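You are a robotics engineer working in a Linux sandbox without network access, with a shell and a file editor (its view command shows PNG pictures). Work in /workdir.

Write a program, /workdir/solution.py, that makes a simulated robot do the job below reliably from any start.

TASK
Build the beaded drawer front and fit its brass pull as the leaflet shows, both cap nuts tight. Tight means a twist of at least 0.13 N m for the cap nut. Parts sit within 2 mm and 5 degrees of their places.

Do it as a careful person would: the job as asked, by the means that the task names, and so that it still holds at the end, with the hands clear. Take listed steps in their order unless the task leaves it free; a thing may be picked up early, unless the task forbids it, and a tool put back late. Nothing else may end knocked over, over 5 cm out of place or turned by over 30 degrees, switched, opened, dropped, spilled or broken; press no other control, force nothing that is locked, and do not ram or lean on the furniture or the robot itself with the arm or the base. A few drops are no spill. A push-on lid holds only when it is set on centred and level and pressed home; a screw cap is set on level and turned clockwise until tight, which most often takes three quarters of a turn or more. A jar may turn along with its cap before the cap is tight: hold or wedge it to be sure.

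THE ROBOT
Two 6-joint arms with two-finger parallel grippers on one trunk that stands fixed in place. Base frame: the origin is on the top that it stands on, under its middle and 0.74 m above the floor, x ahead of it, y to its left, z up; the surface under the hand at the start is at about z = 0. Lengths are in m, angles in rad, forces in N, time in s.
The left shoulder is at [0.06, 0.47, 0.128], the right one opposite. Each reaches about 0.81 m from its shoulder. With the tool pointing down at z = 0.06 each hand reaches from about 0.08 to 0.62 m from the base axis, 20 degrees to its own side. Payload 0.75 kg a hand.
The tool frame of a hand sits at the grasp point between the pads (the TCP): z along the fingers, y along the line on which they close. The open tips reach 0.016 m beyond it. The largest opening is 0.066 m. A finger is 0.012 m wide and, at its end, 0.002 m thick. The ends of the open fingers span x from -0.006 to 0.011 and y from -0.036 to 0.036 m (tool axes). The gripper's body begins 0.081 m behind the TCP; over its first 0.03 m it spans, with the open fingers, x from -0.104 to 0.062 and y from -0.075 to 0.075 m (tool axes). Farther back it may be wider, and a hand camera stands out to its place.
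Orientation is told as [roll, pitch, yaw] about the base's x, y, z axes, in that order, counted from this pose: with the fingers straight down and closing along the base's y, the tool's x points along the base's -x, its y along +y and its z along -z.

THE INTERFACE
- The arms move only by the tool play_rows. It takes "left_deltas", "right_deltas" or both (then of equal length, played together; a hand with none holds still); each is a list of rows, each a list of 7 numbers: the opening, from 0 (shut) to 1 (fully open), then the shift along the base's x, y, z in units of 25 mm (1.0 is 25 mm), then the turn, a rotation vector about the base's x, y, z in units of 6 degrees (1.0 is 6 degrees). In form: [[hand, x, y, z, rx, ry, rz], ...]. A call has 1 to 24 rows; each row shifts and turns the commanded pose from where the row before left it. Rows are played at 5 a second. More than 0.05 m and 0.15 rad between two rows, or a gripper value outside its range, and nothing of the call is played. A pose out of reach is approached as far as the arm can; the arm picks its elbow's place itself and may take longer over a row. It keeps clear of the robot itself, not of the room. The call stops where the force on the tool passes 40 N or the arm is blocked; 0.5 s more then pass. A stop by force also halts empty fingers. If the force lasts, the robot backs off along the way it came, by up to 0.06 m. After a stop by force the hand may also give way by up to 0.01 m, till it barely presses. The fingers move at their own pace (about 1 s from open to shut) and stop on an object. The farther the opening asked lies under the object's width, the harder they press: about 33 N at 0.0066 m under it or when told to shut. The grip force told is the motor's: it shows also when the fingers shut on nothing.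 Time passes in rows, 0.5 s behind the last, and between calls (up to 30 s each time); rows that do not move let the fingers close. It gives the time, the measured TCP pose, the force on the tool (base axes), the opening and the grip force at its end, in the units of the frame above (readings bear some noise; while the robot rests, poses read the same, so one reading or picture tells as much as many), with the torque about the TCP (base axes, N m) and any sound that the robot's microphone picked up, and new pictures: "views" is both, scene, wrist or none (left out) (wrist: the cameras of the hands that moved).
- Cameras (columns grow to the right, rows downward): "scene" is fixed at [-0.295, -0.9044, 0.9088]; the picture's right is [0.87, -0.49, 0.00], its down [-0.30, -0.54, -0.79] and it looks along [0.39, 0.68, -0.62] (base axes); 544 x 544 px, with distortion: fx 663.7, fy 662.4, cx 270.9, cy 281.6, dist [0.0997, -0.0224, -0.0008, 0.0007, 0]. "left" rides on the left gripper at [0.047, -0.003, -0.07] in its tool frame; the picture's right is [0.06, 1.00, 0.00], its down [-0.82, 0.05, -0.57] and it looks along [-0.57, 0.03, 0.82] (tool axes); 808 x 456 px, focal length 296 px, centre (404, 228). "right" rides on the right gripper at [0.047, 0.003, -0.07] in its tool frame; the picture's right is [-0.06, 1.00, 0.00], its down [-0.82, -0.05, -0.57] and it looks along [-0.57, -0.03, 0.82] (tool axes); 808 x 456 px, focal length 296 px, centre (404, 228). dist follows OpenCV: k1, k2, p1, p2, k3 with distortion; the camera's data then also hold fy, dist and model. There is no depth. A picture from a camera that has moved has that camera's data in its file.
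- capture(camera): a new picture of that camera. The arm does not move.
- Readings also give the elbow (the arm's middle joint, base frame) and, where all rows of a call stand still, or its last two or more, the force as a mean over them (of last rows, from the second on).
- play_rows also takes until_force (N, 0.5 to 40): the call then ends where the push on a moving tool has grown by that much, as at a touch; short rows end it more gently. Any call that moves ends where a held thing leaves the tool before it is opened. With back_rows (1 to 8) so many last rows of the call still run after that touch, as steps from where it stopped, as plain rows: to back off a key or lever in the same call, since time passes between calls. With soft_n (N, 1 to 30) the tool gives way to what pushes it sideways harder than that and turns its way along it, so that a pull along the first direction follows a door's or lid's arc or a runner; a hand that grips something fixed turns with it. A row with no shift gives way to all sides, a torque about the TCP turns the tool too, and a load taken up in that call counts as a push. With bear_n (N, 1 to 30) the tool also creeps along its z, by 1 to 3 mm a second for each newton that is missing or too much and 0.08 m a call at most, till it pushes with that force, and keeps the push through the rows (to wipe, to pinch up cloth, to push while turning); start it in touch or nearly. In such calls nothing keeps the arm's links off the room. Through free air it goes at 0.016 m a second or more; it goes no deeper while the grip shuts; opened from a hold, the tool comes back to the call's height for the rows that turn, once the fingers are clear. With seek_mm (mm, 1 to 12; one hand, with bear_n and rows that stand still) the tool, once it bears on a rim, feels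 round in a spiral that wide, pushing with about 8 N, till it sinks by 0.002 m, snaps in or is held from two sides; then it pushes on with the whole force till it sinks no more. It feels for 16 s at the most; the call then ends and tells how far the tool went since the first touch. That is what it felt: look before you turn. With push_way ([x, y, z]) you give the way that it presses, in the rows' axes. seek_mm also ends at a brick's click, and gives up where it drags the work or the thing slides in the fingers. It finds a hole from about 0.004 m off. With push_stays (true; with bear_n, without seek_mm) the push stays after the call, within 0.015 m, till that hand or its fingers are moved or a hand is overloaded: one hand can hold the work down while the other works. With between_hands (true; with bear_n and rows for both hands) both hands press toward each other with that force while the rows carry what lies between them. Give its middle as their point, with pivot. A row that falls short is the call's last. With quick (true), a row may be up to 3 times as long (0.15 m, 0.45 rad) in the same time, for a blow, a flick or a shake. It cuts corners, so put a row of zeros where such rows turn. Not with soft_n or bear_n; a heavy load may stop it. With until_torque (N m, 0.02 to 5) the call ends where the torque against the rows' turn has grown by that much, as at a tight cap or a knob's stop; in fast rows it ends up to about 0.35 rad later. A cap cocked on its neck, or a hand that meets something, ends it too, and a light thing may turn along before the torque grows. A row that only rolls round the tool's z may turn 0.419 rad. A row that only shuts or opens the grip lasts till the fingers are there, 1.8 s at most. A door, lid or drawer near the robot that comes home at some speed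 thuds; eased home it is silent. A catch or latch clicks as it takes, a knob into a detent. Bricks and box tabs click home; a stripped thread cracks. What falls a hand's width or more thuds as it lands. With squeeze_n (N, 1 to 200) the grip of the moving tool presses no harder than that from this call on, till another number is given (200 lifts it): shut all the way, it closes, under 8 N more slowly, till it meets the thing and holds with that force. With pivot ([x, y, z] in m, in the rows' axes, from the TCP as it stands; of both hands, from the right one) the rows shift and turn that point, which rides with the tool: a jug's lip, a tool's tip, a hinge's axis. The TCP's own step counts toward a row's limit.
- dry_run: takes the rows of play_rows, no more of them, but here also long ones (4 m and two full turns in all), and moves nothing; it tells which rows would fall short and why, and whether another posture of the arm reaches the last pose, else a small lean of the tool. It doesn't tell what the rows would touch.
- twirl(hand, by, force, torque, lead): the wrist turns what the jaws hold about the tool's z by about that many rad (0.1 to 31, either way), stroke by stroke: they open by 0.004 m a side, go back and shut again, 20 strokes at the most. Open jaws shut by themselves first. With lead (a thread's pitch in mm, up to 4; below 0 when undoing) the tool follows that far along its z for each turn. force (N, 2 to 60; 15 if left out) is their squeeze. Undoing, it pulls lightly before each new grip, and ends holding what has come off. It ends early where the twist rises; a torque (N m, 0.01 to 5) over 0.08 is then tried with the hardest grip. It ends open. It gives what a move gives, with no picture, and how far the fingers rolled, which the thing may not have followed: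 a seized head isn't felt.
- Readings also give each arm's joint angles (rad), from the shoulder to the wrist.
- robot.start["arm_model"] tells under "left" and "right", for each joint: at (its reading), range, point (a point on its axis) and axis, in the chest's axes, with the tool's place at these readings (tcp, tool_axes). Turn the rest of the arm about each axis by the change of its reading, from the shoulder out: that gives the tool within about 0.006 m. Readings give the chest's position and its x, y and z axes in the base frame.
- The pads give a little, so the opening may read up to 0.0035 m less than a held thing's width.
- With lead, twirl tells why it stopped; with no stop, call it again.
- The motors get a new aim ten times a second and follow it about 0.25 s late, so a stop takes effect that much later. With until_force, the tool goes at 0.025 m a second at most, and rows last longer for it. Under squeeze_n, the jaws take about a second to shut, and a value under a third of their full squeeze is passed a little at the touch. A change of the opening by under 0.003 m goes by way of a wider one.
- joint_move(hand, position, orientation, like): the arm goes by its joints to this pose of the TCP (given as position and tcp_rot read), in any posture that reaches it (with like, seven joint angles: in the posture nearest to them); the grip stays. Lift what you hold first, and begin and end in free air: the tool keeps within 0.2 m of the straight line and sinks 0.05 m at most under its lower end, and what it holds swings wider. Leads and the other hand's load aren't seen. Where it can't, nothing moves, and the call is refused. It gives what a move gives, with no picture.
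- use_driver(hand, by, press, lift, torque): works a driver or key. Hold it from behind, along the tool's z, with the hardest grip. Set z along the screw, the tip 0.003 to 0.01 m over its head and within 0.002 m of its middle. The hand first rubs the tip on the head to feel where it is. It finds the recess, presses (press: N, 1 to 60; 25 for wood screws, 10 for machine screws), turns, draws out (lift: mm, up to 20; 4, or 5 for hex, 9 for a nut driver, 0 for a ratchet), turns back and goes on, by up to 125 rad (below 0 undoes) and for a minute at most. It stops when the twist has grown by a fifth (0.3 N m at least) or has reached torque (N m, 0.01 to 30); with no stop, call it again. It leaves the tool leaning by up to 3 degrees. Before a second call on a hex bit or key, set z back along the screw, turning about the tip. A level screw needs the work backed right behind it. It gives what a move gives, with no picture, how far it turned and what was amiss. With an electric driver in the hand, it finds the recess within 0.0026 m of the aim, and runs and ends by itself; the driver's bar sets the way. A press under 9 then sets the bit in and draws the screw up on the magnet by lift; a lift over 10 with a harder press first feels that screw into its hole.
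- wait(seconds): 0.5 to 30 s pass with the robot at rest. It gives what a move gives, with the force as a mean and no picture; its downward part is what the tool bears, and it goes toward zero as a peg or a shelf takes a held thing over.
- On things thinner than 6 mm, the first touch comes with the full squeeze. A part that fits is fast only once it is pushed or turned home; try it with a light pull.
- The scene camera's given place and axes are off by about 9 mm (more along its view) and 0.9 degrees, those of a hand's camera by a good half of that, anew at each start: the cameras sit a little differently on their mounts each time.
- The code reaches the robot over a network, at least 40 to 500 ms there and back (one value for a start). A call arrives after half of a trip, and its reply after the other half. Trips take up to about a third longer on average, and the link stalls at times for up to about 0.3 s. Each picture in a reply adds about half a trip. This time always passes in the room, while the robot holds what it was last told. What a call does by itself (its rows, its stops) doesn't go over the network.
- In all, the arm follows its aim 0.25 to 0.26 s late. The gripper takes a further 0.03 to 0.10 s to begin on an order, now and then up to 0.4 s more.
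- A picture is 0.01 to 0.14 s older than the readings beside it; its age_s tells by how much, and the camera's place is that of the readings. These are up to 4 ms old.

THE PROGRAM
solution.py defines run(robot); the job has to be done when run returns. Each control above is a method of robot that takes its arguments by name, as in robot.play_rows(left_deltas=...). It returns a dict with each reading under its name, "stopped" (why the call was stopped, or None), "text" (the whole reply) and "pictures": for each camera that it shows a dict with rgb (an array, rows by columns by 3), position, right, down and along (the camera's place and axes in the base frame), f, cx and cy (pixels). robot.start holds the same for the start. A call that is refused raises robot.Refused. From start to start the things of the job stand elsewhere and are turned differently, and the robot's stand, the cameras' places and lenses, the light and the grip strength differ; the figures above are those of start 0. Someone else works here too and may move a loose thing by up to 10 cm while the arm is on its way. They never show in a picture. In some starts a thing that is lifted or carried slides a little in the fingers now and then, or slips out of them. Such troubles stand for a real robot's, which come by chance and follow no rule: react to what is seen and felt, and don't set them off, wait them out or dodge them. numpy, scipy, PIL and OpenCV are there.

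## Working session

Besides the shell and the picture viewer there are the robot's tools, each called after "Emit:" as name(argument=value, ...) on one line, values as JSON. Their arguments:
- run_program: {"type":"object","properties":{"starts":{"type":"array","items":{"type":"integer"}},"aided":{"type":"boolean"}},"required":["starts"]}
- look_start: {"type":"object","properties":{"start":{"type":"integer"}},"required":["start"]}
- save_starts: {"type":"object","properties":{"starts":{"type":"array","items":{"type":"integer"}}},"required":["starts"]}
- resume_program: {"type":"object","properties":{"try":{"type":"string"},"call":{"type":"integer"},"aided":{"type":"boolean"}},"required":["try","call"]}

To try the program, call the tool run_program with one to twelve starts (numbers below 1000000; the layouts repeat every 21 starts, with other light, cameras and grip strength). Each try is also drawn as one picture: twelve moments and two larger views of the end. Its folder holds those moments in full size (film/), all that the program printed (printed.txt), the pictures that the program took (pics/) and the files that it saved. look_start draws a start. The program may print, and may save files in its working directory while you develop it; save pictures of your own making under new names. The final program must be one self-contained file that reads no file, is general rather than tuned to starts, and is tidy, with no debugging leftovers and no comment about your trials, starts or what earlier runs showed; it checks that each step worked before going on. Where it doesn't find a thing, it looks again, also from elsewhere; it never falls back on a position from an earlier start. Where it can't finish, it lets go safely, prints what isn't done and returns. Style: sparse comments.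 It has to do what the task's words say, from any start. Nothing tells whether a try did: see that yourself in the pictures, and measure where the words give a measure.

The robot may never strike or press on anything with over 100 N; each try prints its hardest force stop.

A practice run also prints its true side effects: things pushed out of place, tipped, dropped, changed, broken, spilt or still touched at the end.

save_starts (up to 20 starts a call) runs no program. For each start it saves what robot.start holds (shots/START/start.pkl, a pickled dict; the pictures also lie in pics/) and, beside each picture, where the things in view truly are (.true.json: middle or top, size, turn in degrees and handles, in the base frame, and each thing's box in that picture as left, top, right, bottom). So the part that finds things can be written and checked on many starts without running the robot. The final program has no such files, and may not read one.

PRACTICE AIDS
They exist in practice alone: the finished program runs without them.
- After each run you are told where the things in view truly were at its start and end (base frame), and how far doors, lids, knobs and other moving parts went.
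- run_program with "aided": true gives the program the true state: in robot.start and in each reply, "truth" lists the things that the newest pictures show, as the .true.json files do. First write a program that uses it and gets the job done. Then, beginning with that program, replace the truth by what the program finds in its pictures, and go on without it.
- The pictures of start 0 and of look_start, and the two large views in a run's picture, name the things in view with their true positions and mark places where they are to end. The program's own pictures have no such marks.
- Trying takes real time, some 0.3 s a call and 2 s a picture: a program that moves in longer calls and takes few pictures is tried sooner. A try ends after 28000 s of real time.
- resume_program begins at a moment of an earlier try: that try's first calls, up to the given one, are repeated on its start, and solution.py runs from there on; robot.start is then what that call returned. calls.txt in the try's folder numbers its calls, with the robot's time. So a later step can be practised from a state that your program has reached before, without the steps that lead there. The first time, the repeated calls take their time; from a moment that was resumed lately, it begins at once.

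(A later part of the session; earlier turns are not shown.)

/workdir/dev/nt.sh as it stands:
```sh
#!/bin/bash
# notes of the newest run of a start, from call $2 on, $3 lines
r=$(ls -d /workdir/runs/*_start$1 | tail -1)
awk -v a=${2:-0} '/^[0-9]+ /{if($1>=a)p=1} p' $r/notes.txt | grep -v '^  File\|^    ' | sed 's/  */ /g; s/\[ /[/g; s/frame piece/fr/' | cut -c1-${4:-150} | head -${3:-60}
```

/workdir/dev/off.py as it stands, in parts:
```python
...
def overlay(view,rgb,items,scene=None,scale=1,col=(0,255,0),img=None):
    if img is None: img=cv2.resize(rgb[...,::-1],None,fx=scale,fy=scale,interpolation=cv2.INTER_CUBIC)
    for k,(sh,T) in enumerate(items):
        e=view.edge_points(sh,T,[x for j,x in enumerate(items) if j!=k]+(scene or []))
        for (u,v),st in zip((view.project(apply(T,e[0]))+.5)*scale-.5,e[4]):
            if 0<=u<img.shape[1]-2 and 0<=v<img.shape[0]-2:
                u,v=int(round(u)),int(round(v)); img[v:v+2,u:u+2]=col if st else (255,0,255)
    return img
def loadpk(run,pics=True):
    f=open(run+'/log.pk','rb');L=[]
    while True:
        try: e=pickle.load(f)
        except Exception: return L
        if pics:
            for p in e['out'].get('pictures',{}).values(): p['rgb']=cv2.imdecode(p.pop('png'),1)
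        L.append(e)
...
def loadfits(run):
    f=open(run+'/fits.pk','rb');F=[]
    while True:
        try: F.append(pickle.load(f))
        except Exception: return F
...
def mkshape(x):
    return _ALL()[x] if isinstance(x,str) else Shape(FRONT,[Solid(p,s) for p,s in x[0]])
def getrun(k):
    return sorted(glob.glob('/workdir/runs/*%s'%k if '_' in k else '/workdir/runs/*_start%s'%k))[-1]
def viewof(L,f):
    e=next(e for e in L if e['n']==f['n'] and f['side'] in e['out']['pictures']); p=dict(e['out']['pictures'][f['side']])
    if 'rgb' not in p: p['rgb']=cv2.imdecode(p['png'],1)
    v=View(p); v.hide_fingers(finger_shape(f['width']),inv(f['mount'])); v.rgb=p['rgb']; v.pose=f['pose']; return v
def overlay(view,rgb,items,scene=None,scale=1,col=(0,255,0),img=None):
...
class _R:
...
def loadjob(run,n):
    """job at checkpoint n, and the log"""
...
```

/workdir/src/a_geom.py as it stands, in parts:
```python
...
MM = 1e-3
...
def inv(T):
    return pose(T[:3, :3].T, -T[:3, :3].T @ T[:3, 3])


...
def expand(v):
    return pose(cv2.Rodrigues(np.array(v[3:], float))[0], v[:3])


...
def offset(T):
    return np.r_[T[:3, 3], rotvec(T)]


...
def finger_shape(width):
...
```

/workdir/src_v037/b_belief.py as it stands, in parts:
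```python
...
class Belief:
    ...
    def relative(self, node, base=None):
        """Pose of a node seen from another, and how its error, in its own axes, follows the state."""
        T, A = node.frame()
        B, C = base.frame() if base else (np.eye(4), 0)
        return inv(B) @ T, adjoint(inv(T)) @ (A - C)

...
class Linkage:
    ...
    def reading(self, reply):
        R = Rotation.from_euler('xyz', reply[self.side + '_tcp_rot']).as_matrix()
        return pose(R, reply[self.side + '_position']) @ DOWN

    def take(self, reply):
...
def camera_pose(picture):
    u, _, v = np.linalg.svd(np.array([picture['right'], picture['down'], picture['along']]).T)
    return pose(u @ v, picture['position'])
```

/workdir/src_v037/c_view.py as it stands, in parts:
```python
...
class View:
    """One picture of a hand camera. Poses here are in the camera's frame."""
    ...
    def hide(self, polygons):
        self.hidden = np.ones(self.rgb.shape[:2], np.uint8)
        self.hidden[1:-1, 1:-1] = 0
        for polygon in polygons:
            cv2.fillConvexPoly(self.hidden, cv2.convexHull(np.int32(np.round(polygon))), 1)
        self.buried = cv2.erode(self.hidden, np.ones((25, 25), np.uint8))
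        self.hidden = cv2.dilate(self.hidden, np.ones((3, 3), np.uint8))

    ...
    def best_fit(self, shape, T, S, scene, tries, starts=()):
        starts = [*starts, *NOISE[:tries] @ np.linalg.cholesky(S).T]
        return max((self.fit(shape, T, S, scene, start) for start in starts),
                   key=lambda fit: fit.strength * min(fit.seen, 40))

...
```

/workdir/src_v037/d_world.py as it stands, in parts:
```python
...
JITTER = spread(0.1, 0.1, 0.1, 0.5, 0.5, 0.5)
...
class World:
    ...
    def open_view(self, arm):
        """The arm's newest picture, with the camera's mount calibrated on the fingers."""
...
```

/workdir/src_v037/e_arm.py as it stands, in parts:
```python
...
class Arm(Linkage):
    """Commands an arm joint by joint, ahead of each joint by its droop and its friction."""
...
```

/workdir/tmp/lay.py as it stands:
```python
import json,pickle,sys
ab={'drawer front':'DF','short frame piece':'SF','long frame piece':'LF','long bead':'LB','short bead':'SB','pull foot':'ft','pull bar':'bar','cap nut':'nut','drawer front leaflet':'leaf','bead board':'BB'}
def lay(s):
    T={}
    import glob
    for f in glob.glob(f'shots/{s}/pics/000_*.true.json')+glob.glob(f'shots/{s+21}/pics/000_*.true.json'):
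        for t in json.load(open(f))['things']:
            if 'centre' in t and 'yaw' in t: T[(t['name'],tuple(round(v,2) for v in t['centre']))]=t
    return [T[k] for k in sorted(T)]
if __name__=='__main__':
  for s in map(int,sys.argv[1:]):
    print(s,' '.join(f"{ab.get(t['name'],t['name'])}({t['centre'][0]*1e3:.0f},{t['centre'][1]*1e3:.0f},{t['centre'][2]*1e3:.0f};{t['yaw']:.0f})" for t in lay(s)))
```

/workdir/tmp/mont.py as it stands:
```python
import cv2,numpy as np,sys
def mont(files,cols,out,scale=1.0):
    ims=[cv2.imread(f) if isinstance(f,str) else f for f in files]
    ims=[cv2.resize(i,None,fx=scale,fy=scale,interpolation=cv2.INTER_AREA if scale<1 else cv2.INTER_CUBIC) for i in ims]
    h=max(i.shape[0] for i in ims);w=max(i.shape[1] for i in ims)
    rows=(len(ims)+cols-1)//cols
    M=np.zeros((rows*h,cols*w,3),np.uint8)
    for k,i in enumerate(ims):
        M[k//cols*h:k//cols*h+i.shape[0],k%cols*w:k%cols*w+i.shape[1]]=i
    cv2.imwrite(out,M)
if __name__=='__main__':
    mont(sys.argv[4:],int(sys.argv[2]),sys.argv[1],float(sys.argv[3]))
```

```bash
cd /workdir; cp final_037.py solution.py; dev/nt.sh 293 0 60 210
```

```text
0 t 0 cpu 2 -----
drawer front [336 -28]; long bead [426 -358]; long bead [467 -359]; long fr [398 242]; long frame piece [468 243]; short frame piece [259 245]; short frame piece [150 258]; pull bar [330 -358]; short bead [388 
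27 t 97 cpu 30 -----
27 pick short fr left cost 0.2 [258.9 244.6 5.1] tilt 0 x 0 
 close in [258.9 244.6 5.1] bias [-3.5 -0.6 1.3 1.3 1.3 -3.9] err [-9.1 -10.9 -22.2 -2.9 2.9 -79.2 0. -20.1 -3.4 0. -6. 0. 0. -0. 0. 0. -0. 0. ]
30 part [258.7 241.6 4.2] [-0.1 -0.1] tips [255.9 241.7 28.7] want [258.7 241.6 8.7] F [0.7 0.4 3.8] bias [-3.5 -0.6 1.3 1.3 1.3 -3.9]
31 part [258.8 242. 5. ] [-0.3 -0.4] tips [256.3 242.1 15.4] want [258.8 242. 9.5] F [-2. 0.9 26.3] bias [-2.2 -0.7 -0.4 2.2 1.3 -1.7]
32 part [258.8 242. 5. ] [-0.3 -0.4] tips [256.5 241.9 15.4] want [258.8 242. 9.5] F [-8.4 9.2 25.6] bias [-0.4 3.3 0.9 3.6 -1.1 -4.3]
33 part [258.8 242. 5. ] [-0.3 -0.4] tips [256.8 241.9 15.4] want [258.8 242. 9.5] F [-10. 9.6 28.2] bias [1. 8.1 0.9 5.6 -3.5 -6.4]
34 part [258.8 242. 5. ] [-0.3 -0.4] tips [256.8 241.9 15.4] want [258.8 242. 9.5] F [-7.7 7.6 33. ] bias [2.2 12.9 0.9 7.4 -5.9 -5.5]
35 STOP play_rows stopped in row 3 (left hand): the force on the tool passed its limit at 40 N (the readings are from after the stop); the commanded pose is now the measured one
35 part [258.8 242. 5. ] [-0.3 -0.4] tips [258.4 241.9 15.7] want [258.8 242. 9.5] F [-2. 0.9 3.4] bias [2.2 17.7 3.4 8.6 -8.3 -5.5]
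35 TROUBLE stopped in row 3 (left hand): the force on the tool passed its limit at 40 N (the readings are from after the stop); the commanded pose is now the measured one 
44 t 148 cpu 30 -----
44 pick short fr left cost 0.2 [258.8 242. 5. ] tilt 0 x 0 
 close in [258.8 242. 5. ] bias [1.5 13.9 1. 5.7 -4. -4.5] err [-8.3 -24.5 0.7 -3.5 -5.1 -79.8 0. -32.6 25.3 0. 0.2 0. 1.7 -0.9 -0.7 1.2 -0.8 0.3]
46 part [257.6 242.1 5.4] [-0.2 -0.6] tips [257.9 244.5 24.7] want [257.6 242.1 9.9] F [1.5 -0.4 2. ] bias [1.5 13.9 1. 5.7 -4. -4.5]
47 part [257.6 242.2 5.4] [-0.6 -1.4] tips [258.7 243.5 12.7] want [257.6 242.2 9.9] F [-3.1 3.5 25.1] bias [1.5 11.5 0.9 3.3 -3.6 -4.5]
48 part [257.6 242.2 5.4] [-0.6 -1.4] tips [258.8 243.3 12.7] want [257.6 242.2 9.9] F [-0.6 2.5 24.5] bias [1.5 13.3 4.8 0.9 -6. -1.3]
49 part [257.6 242.2 5.4] [-0.6 -1.4] tips [258.9 243.3 12.7] want [257.6 242.2 9.9] F [0. 2.4 29.9] bias [1.5 16.4 8.1 -0.8 -8.4 -1.2]
50 part [257.6 242.2 5.4] [-0.6 -1.4] tips [258.9 243.1 12.7] want [257.6 242.2 9.9] F [-5.3 7.4 30.9] bias [0.3 20.2 10.5 -2.7 -10.8 -1.2]
51 part [257.6 242.2 5.4] [-0.6 -1.4] tips [258.9 243. 12.7] want [257.6 242.2 9.9] F [-5.5 12.4 33.8] bias [-1.7 25. 11.5 -3.8 -12.8 -1.2]
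52 STOP play_rows stopped in row 2 (left hand): the force on the tool passed its limit at 40 N (the readings are from after the stop); the commanded pose is now the measured one
52 TROUBLE stopped in row 2 (left hand): the force on the tool passed its limit at 40 N (the readings are from after the stop); the commanded pose is now the measured one 
61 t 172 cpu 31 -----
61 pick short fr left cost 0.2 [257.6 242.2 5.4] tilt 0 x 0 
 close in [257.6 242.2 5.4] bias [-2.6 24.4 10.7 -3.7 -9.3 -0.7] err [-8. -26.9 5.1 -4. -6. -79.9 0. -35. 32.7 0. 0.5 0. 1.7 -0.7 -0.8 0.8 -0.9 -0. ]
63 part [262.1 240.9 5.4] [-1. -1.4] tips [257.7 244.4 20. ] want [262.1 240.9 9.9] F [-1.6 -1.1 2.8] bias [-2.6 24.4 10.7 -3.7 -9.3 -0.7]
64 STOP play_rows stopped in row 3 (left hand): the force on the tool passed its limit at 44 N (the readings are from after the stop); the commanded pose is now the measured one
64 part [262.1 240.9 5.4] [-1.5 -2.1] tips [260.1 241.9 13.6] want [262.1 241. 9.9] F [-0.2 0.5 2.5] bias [-2.1 22. 8.3 -3.1 -7. -0. ]
64 TROUBLE stopped in row 3 (left hand): the force on the tool passed its limit at 44 N (the readings are from after the stop); the commanded pose is now the measured one 
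```

View /workdir/tmp/b.png

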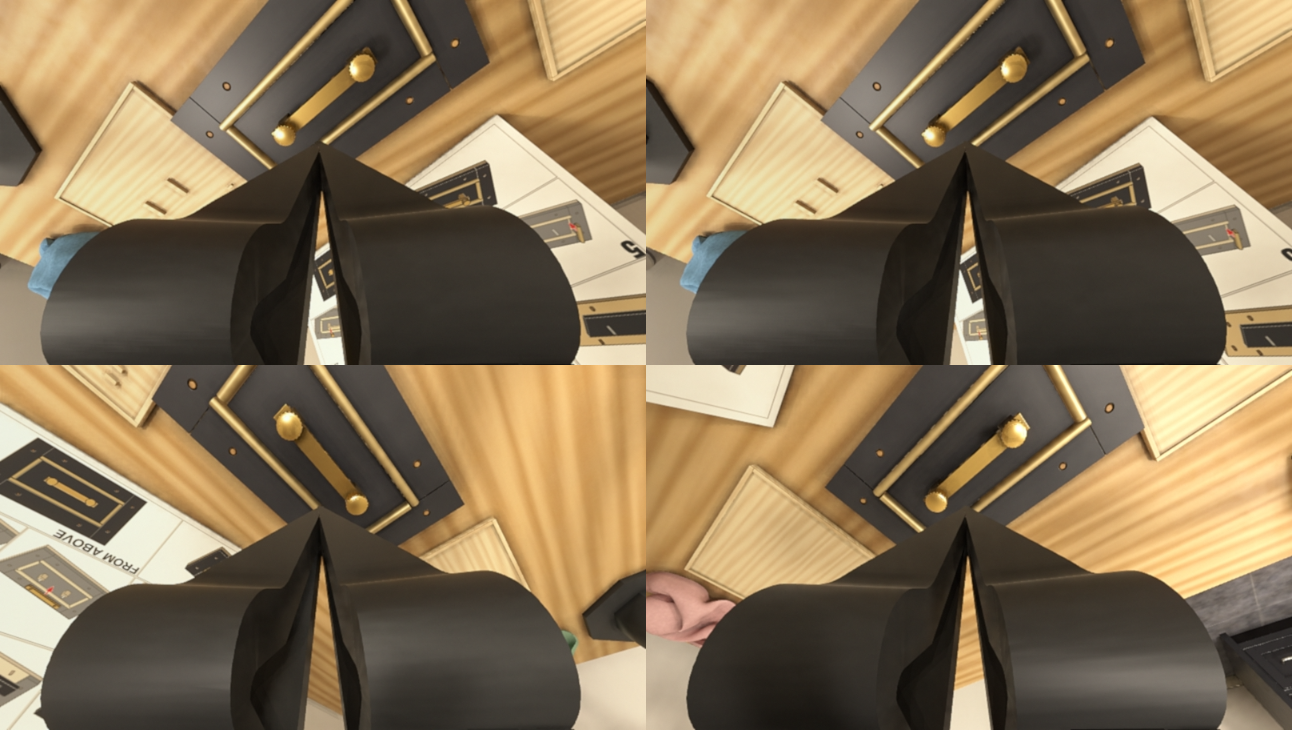

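```bash
cd /workdir; export OMP_NUM_THREADS=1; cat > tmp/f1.py <<'E'
exec(open('/workdir/dev/off.py').read())
run=getrun('039_start293'); L=loadpk(run,False); F=loadfits(run); ims=[]
job,_=loadjob(run,27)
for arm in job.arms:
    nominal=inv(arm.reading(L[0]['out']))@camera_pose(L[0]['out']['pictures'][arm.side]); print(arm.side,'mount',nominal[:3,3]*1e3,'correction',offset(inv(nominal)@arm.camera.local)*1e3)
for n in (29,30,46,63):
    fs=[f for f in F if f['n']==n]; f=fs[-1]; v=viewof(L,f); print(n,[(g['kind'][:7],round(g['seen']),round(g['support'],2),g['step']*1e3) for g in fs],offset(inv(nominal if 0 else f['mount'])@job.arms[0].camera.local)*1e3)
    img=overlay(v,v.rgb,[(mkshape(g['shape']),g['T']@expand(g['step'])) for g in fs],None,1)
    v.hide([]); img=overlay(v,v.rgb,[(finger_shape(f['width']),inv(f['mount']))],None,1,img=img); ims.append(img)
mont(ims,2,'tmp/a.png',1)
Z=[]
for r in sorted(glob.glob('runs/034_start*')):
    z=[e['out'][s+'_ft_force'][2] for e in loadpk(r,False) if e['name']=='play_rows' for s in ('left','right') if s+'_deltas' in e['kw'] and e['out'][s+'_position'][2]>.1 and not e['out']['stopped']]
    Z+=z; print(r[-3:],np.percentile(z,[0,1,50,99,100]),end='; ')
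E
python tmp/f1.py
```

```text
left mount [ 47.9  -3.2 -70.3] correction [ 0.4  3.6  0.5  7.1 -2.3  5.6]
right mount [ 48.    3.5 -69.9] correction [ 3.9 -3.4  2.1  2.5  1.  -3.4]
29 [('drawer ', 228, np.float64(0.87), array([-3.7,  3.5, -1.1, -3.6, -0.4, -1.6])), ('short f', 184, np.float64(0.98), array([ 3.8,  0.3, -1. , -0. , -0.1, -1.1]))] [-0.1 -0.1  0.   0.4  0.5 -0.2]
30 [('drawer ', 178, np.float64(0.82), array([-1. ,  0.5,  0.1,  0.3,  1.7,  1.2])), ('short f', 244, np.float64(1.0), array([-0.4,  0.1,  0.9, -0.2, -0.6, -0.6]))] [-0.1 -0.1 -0.   0.7  0.8 -0.4]
46 [('drawer ', 168, np.float64(0.79), array([-0.5,  0.5, -0. ,  0.3,  1. ,  0.6])), ('short f', 256, np.float64(1.0), array([ 0.3,  0.3, -0.2, -0.5, -0.7, -1.2]))] [-0.1 -0.1 -0.1  1.2  0.7 -0.8]
63 [('drawer ', 174, np.float64(0.72), array([-0.5,  0.1, -0.6, -0.3,  0.5,  0.7])), ('short f', 264, np.float64(1.0), array([ 0.3,  0.1, -0.2, -0.6, -0.8, -0.6]))] [-0.1 -0.1 -0.   1.5  0.6 -0.9]
253 [-7.7 -7.6 -3.   5.2  6. ]; 254 [-10.   -7.   -2.5   5.4   5.7]; 258 [-8.8 -7.6 -1.2  5.6  6.7]; 259 [-6.9 -6.8 -2.4  4.6  4.9]; 261 [-6.5 -6.3 -2.5  4.3  4.5]; 262 [-6.4 -6.2 -2.6  4.3  4.9]; 263 [-7.7 -7.2 -2.2  4.6  5. ]; 264 [-8.1 -7.1 -3.2  5.5  6. ]; 266 [-8.2 -6.7 -2.9  4.9  5.7]; 267 [-6.4 -6.3 -2.   4.4  4.8]; 271 [-7.4 -6.8 -2.   4.6  5.2]; 272 [-6.5 -6.3 -2.5  4.5  5.1]; 
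```

View /workdir/tmp/a.png

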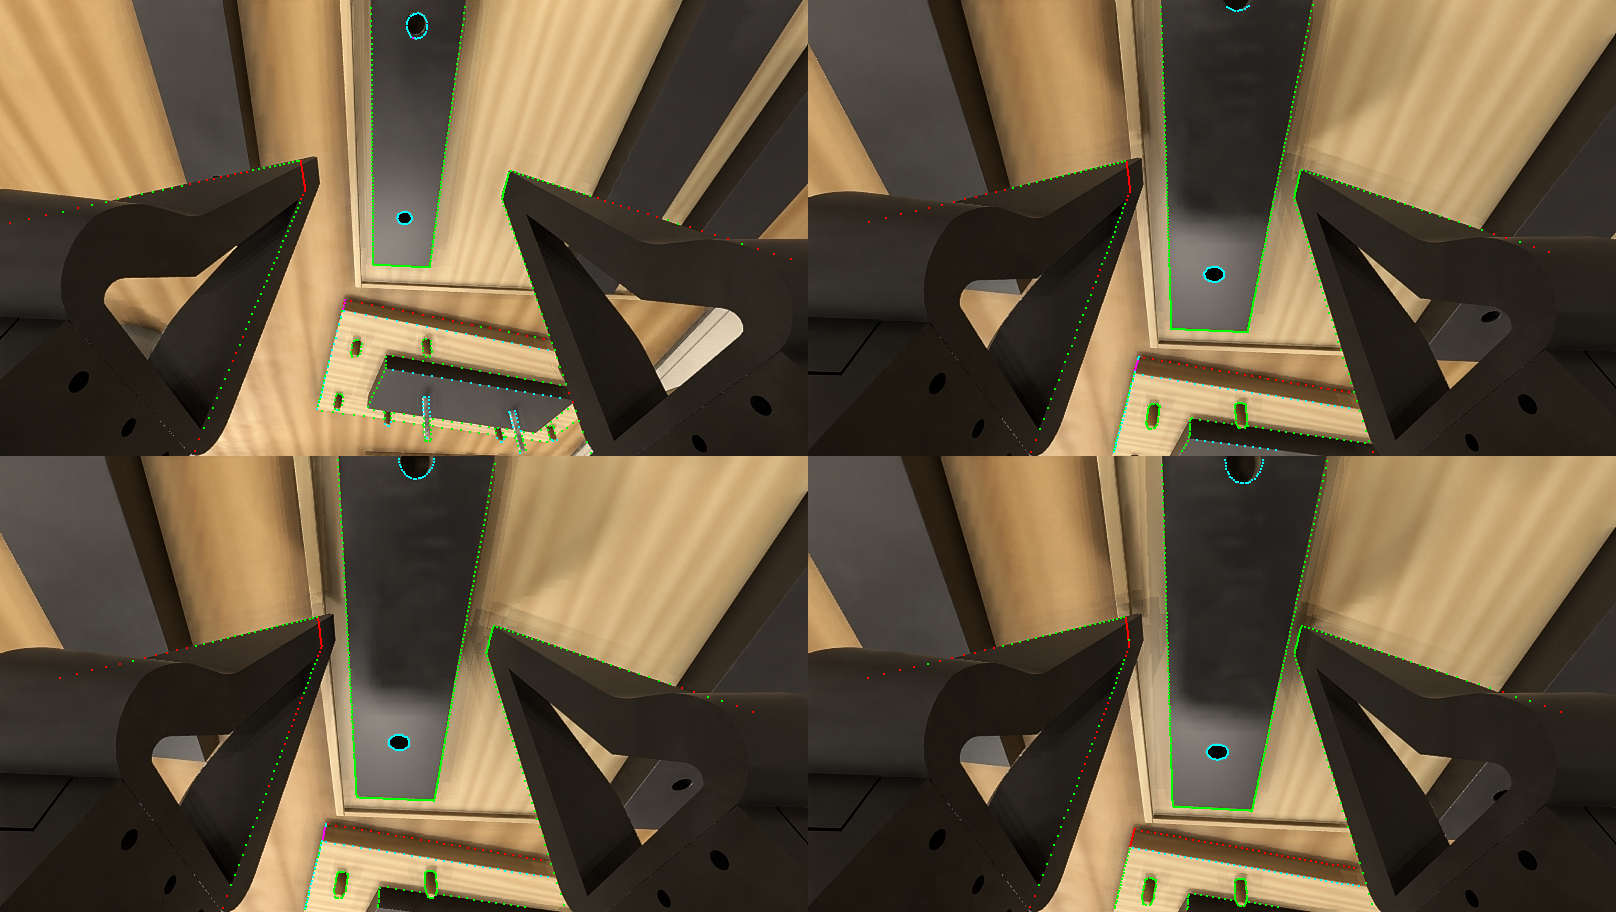

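```bash
cd /workdir; export OMP_NUM_THREADS=1; cat > tmp/f2.py <<'E'
exec(open('/workdir/dev/off.py').read())
run=getrun('039_start293'); L=loadpk(run,False); r=_R(); r.start=L[0]['out']
for p in r.start['pictures'].values(): p['rgb']=cv2.imdecode(p['png'],1)
w=World(); arm=Arm(w.belief,'left',r); nominal=arm.camera.local.copy(); S0=None; ims=[]
for e in L:
    p=e['out']['pictures'].get('left')
    if not p or e['n']>47: continue
    p['rgb']=cv2.imdecode(p['png'],1); arm.reply=e['out']; arm.take(e['out'])
    v,fingers=View(p),finger_shape(arm.width); T,H=w.belief.relative(arm,arm.camera); S=H@w.belief.P@H.T+4*JITTER
    if S0 is None: S0=S
    fit=v.best_fit(fingers,T,S,[],16 if S[0,0]>(2*MM)**2 else 1); out='%2d w %.0f  %.0f/%.2f/%.2f %s'%(e['n'],arm.width*1e3,fit.seen,fit.support,fit.strength,offset(inv(nominal)@inv(T@expand(fit.step)))*1e3)
    for tr in (16,64):
        g=v.best_fit(fingers,inv(nominal),S0,[],tr); out+=' | %.0f/%.2f/%.2f %s'%(g.seen,g.support,g.strength,offset(inv(nominal)@inv(inv(nominal)@expand(g.step)))*1e3)
    print(out)
    if e['n'] in (0,3): ims+=[overlay(v,v.rgb,[(fingers,X)],None,1) for X in (T@expand(fit.step),inv(nominal)@expand(g.step))]
    w.open_view(arm)
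mont(ims,2,'tmp/a.png',.9)
E
python tmp/f2.py
```

```text
 0 w 66  247/0.68/0.60 [ 0.6  3.5  1.   4.5 -0.4  6.9] | 247/0.68/0.60 [ 0.6  3.5  1.   4.5 -0.4  6.9] | 248/0.67/0.61 [0.5 3.4 1.1 3.9 0.2 6.7]
 3 w 0  127/0.17/0.15 [-0.1  2.8  1.1  5.   1.8  7.1] | 130/0.69/0.56 [-3.2  2.3  1.3 -4.4 -0.4  2.4] | 132/0.70/0.57 [ -3.2   2.    1.2 -10.2  -0.2   3.5]
 4 w 0  126/0.28/0.22 [-0.1  2.5  1.2  3.9  2.6  7.3] | 129/0.67/0.61 [-3.2  2.2  1.8 -4.2  0.2  3.1] | 129/0.67/0.61 [-3.3  2.3  1.6 -3.7  0.1  2.5]
 5 w 0  130/0.25/0.23 [-0.9  2.9  1.2  3.4  4.1  7.4] | 128/0.70/0.64 [-3.   2.8  5.2  2.2 -0.9  2.4] | 129/0.71/0.66 [-3.1  2.6  4.3 -1.  -1.   1.9]
 6 w 0  126/0.30/0.25 [-0.1  2.5  1.2  3.4  2.3  7.1] | 127/0.70/0.65 [-3.3  2.2  2.1 -3.3  0.1  2.4] | 129/0.71/0.66 [-3.2  2.3  2.2 -2.2  0.1  2.5]
 8 w 0  127/0.32/0.20 [0.2 2.5 1.2 3.7 1.6 7.1] | 135/0.69/0.62 [-3.2  2.4  1.  -3.8 -0.4  2.5] | 132/0.73/0.64 [ -3.2   2.1  -0.7 -16.6  -0.5   3.7]
10 w 0  134/0.39/0.34 [-0.9  4.1  0.9  4.9  2.8  7.3] | 126/0.67/0.61 [-3.   2.7  5.9  3.2 -0.8  2.5] | 121/0.69/0.62 [-3.1  2.7  5.6  2.2 -0.6  2.8]
11 w 0  127/0.29/0.25 [-0.1  2.5  1.2  3.5  2.3  7.2] | 128/0.73/0.67 [-3.1  2.7  5.4  1.5 -0.2  3.2] | 125/0.74/0.68 [-3.   2.7  6.2  3.9 -0.1  3.9]
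12 w 0  127/0.25/0.21 [-0.1  2.6  1.2  3.8  2.5  7.3] | 126/0.63/0.57 [-3.2  2.5  6.2  1.2  0.7  1.4] | 125/0.63/0.58 [-3.1  2.6  5.7  0.5 -0.   0.6]
13 w 0  127/0.29/0.25 [-0.1  2.5  1.2  3.6  2.3  7.2] | 126/0.70/0.61 [-3.1  2.7  6.1  3.   0.1  2.9] | 121/0.70/0.61 [-3.1  2.6  5.9  1.6 -0.2  2.6]
14 w 0  125/0.26/0.23 [-0.3  2.6  1.2  3.4  2.7  7.2] | 123/0.71/0.60 [-3.1  2.6  6.3  2.2 -0.1  2.9] | 123/0.71/0.60 [-3.1  2.6  6.3  2.2 -0.1  2.9]
29 w 66  174/0.64/0.57 [ 0.6  3.4  1.1  3.9 -0.6  7.1] | 246/0.63/0.61 [-3.9  5.7 -7.5  2.1 13.7 -9.2] | 246/0.63/0.61 [-3.9  5.7 -7.5  2.1 13.7 -9.2]
30 w 55  172/0.73/0.64 [ 0.2  3.4  1.1  3.9 -0.9  7.3] | 203/0.81/0.78 [-4.1  5.2 -6.2  2.  16.5 -9. ] | 203/0.81/0.78 [-4.1  5.2 -6.2  2.  16.5 -9. ]
45 w 66  174/0.63/0.57 [ 0.6  3.4  1.   3.8 -0.9  7.1] | 247/0.62/0.60 [-3.9  5.7 -7.7  1.2 13.8 -9. ] | 247/0.63/0.61 [-4.   5.7 -7.6  2.1 14.5 -9.2]
46 w 55  173/0.71/0.63 [ 0.2  3.4  0.9  3.7 -1.2  7.4] | 204/0.79/0.76 [-3.8  5.5 -6.9  2.7 13.9 -9. ] | 205/0.80/0.77 [-3.9  5.1 -6.3  1.8 15.8 -8.3]
```

View /workdir/tmp/a.png

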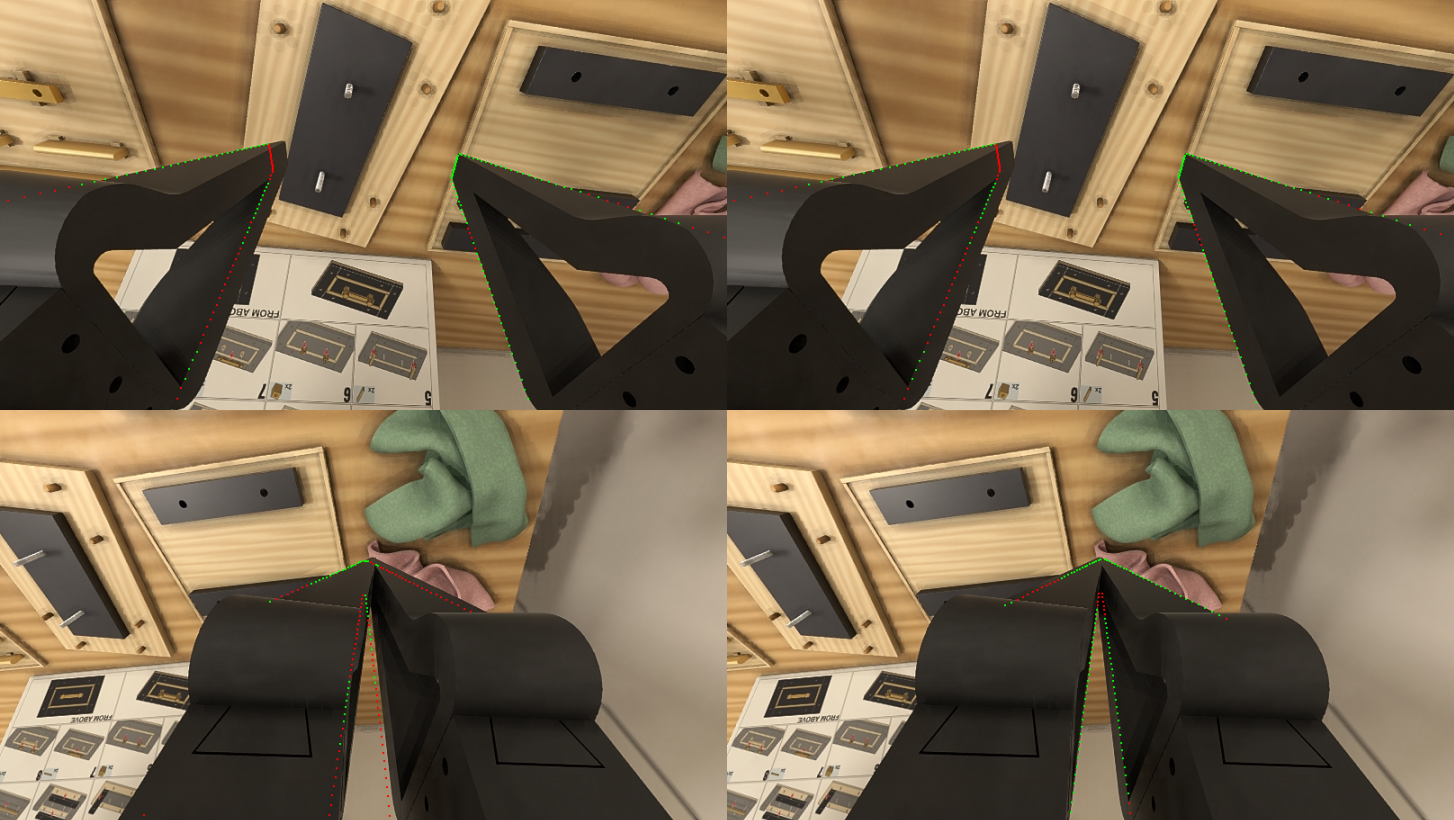

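```bash
cd /workdir; ls; ls src dev tmp | head -150; wc -l src/*; cmp solution.py final_037.py && echo same
```

```text
__pycache__
dev
final_037.py
pics
runs
shots
solution.py
src
src_v017
src_v027
src_v030
src_v032
src_v034
src_v035
src_v037
start0
tmp
dev:
an1.py
an2.py
an3.py
an4.py
an5.py
an6.py
an7.py
cal0.py
calls.py
final.sh
kin.py
mk.sh
nt.sh
off.py
p7.py
p8.py
pic.py
probe_base.py
r1.py
r10.py
r11.py
r12.py
r2.py
r3.py
r4.py
r5.py
r6.py
r7.py
r8.py
r9.py
show.py
sm.py
tail.py
vis0.py

src:
a_geom.py
b_belief.py
c_view.py
d_world.py
e_arm.py
f_plan.py
g_job.py

tmp:
__pycache__
a.png
b.png
c_view_before.py
chk37.py
cn.py
e40.py
f1.py
f2.py
final.py
g1.npy
g1.py
g2.py
g3.py
init.pkl
lay.py
lb.py
m37.py
mc.py
mem.py
mont.py
ny.py
p1.py
p2.py
q1.py
res.pkl
s1.py
s2.py
s3.py
s4.py
s5.py
s6.py
sub.py
sv.py
sv2.py
sv3.py
t1.py
t10.py
t11.py
t12.py
t2.py
t3.py
t4.py
t5.py
t6.py
t7.py
t8.py
t9.py
u1.py
u2.py
v1.py
v2.py
v3.py
w.py
w1.py
w2.py
   216 src/a_geom.py
   180 src/b_belief.py
   290 src/c_view.py
   411 src/d_world.py
   157 src/e_arm.py
   225 src/f_plan.py
   667 src/g_job.py
  2146 total
same
```

```bash
cd /workdir; cat src/e_arm*
```

```text
# ---------------------------------------------------------------- moving the arms

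OPENING = 0.066


class Trouble(Exception):
    """A step did not go as planned."""


class Arm(Linkage):
    """Commands an arm joint by joint, ahead of each joint by its droop and its friction."""

    DROOP = np.array([0, 0.032, 0.038, 0, 0.03, 0])
    FRICTION = np.array([5.5, 11, 8, 0, 0, 5]) * MM
    FINE = [1, 3, 4]

    def __init__(self, belief, side, robot):
        super().__init__(belief, side, robot.start)
        self.robot, self.grip, self.aim = robot, 1.0, self.q
        self.bias = np.zeros(6)

    def lead(self, q, way):
        return q + self.DROOP * self.levers(q) + self.bias + way * self.FRICTION

    def learn(self, way, gain):
        behind = self.aim - self.lead(self.q, way)
        self.bias += np.where(self.FRICTION > 0, gain * (abs(way) > 0.9), 0.3) * np.clip(behind, -8 * MM, 8 * MM)

    def ask(self, name, **arguments):
        try:
            return getattr(self.robot, name)(**arguments)
        except self.robot.Refused as refusal:
            raise Trouble(str(refusal)) from None

    def call(self, name, **arguments):
        self.reply = self.ask(name, **arguments)
        self.take(self.reply)
        return self.reply

    def jump(self, T):
        """Goes by the joints through free air; afterwards the commanded pose is known exactly."""
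        self.aim = self.lead(self.joints_for(T), 0)
        T = self.chain(self.aim)[0]
        angles = Rotation.from_matrix((T @ DOWN)[:3, :3]).as_euler('xyz')
        self.call('joint_move', hand=self.side, position=T[:3, 3].tolist(), orientation=angles.tolist())

    def steps_to(self, aims):
        """The shift and the turn from each aim to the next, in the rows' units."""
        poses = [self.chain(q)[0] for q in (self.aim, *aims)]
        return [np.r_[(B - A)[:3, 3] / 0.025, rotvec(B @ inv(A)) / np.radians(6)] for A, B in zip(poses, poses[1:])]

    def crowding(self, tools):
        """Roughly how far the fingers are from the arm's own base and from the trunk."""
        points = apply(tools, np.array([(0, 36, -41), (0, -36, -41), (-7, 0, -16)]) * MM)
        above = np.maximum(0, points[..., 2] - 0.039)
        base = np.hypot(norm(points[..., :2] - self.shoulder[:2], axis=-1), above) - 0.147
        return np.minimum(base, norm(points[..., :2], axis=-1) - 0.085).min(-1)

    def can_reach(self, tool, opening):
        """Asks whether the robot lets the hand come this near to its body, with a little to spare."""
        if self.crowding(tool) > 0.04:
            return True
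        nearer = min((shift(x, y) @ tool for x, y, _ in spiral(6 * MM)[6:]), key=self.crowding)
        goal = self.lead(self.joints_for(nearer), 0)
        above = self.joints_for(self.within_reach(shift(z=0.12) @ tool))
        steps = self.steps_to([*np.linspace(self.aim, above, 6)[1:], goal])
        rows = np.insert(steps, 0, min(1, opening / OPENING), axis=1).tolist()
        return '%d (row' % len(rows) not in self.ask('dry_run', **{self.side + '_deltas': rows})['text']

    def play(self, aims, picture=False, **options):
        rows, short = [], False
        for step in self.steps_to(aims):
            count = 1 + int(max(norm(step[:3]) / 1.92, norm(step[3:]) / 1.385))
            rows += [[self.grip, *step / count]] * count
        for first in range(0, len(rows), 24):
            views = 'wrist' if picture and first + 24 >= len(rows) else 'none'
            batch = {self.side + '_deltas': np.array(rows[first:first + 24]).tolist()}
            self.call('play_rows', views=views, **batch, **options)
            short |= 'as far as the arm can' in self.reply['text']
            if self.reply['stopped']:
                self.aim = self.lead(self.q, 0)
                raise Trouble(self.reply['stopped'])
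        self.aim = self.lead(self.q, 0) if short else aims[-1]

    def route(self, goals, pace):
        """Joint angles along straight lines of the tool, eased at each goal."""
        path = [self.q]
        for goal in goals:
            q0, q1 = path[-1], self.joints_for(goal)
            a, b = self.chain(q0)[0][:3, 3], self.chain(q1)[0][:3, 3]
            turning = max(abs(q1 - q0)[[0, 5]].sum(), abs(q1 - q0)[3:].max())
            count = int(np.ceil(1.3 * max(norm(b - a) / pace, turning / 0.09, 1)))
            shares = np.arange(1, count + 1) / count
            shares -= 0.3 * np.sin(2 * np.pi * shares) / (2 * np.pi)
            line = [pose(self.chain(q0 + f * (q1 - q0))[0][:3, :3], a + f * (b - a)) for f in shares]
            path += list(np.clip(self.solve(np.array(line)), self.LOW, self.HIGH))

    def glide(self, *goals, pace=0.025, picture=False, free=True):
        path = self.route(goals, pace)
        ways = np.clip(np.diff(path, axis=0) / (0.2 * MM), -1, 1)
        aims = [self.lead(q, way) for q, way in zip(path[1:], ways)]
        self.play(aims + aims[-1:] * picture, picture)
        if free:
            self.learn(ways[-1] * (abs(path[-1] - path[-3]) > 2 * MM), 0.3 if pace > 0.01 else 0.5)

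    def settle(self, goal, within=2.5, rounds=4):
        """Closes in on a pose till no joint with friction is more than so many mrad off."""
        for _ in range(rounds):
            change = self.joints_for(goal) - self.q
            off = (abs(change) > within * MM * np.array([1, 1.5, 1.5, 1, 1, 1])) & (self.FRICTION > 0)
            if not off.any():
                return
            change *= off | (self.FRICTION == 0)
            count = 2 + int(abs(change).max() / 0.02)
            self.play([self.lead(self.q + change * (k + 1) / count, np.sign(change)) for k in range(count)])
            self.learn(np.sign(change), 0.6)

    def creep(self, point, goals, picture=False, **options):
        """Takes a point that rides on the tool through nearby goals, by shoulder and wrist alone."""
        twists = self.chain(self.q)[1][:, self.FINE]
        changes = np.zeros((len(goals), 6))
        changes[:, self.FINE] = np.linalg.solve(twists[:3] + np.cross(twists[3:].T, point).T, (goals - point).T).T
        self.play([self.lead(self.q + c, np.clip(c / MM, -1, 1)) for c in changes], picture, **options)

    def roll(self, angle, pace=0.4, picture=False, **options):
        """Turns the last joint alone to this angle; tells whether something stopped it."""
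        change = angle - self.aim[5]
        count = 1 + int(abs(change) / pace)
        axis = self.chain(self.aim)[0][:3, 2]
        rows = [[self.grip, 0, 0, 0, *(axis * change / count / np.radians(6)).tolist()]] * count
        options[self.side + '_deltas'] = rows + [[self.grip, 0, 0, 0, 0, 0, 0]] * picture
        stopped = self.call('play_rows', views='wrist' if picture else 'none', **options)['stopped']
        self.aim = self.lead(self.q, 0) if stopped else np.r_[self.aim[:5], angle]
        return stopped

    @property
    def twist(self):
        return self.reply[self.side + '_ft_torque'][2]

    def set_grip(self, width, picture=False):
        self.grip = float(np.clip(width / OPENING, 0, 1))
        self.play([self.lead(self.q, 0)] * 2, picture)

    def facing(self, azimuth, radius, height, tilt=0, roll=0):
        """A tool pose round the shoulder, its angles in degrees and mirrored for the right arm."""
        side = np.sign(self.shoulder[1])
        return (flat(*self.shoulder[:2], height, side * np.radians(azimuth)) @ shift(x=radius)
                @ turn(1, -np.radians(tilt)) @ DOWN @ turn(2, side * np.radians(roll)))

    def within_reach(self, T):
        """The pose, drawn toward the shoulder as far as it has to be."""
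        inward = (self.shoulder - T[:3, 3] + self.links[2] * T[:3, 2])[:2]
        tries = np.array([shift(*d * inward / norm(inward)) @ T for d in np.arange(0, 0.2, 0.002)])
        return tries[np.argmax(self.solve(tries)[:, 2] - self.slack(self.q)[2] > self.LOW[2] + 0.04)]
```

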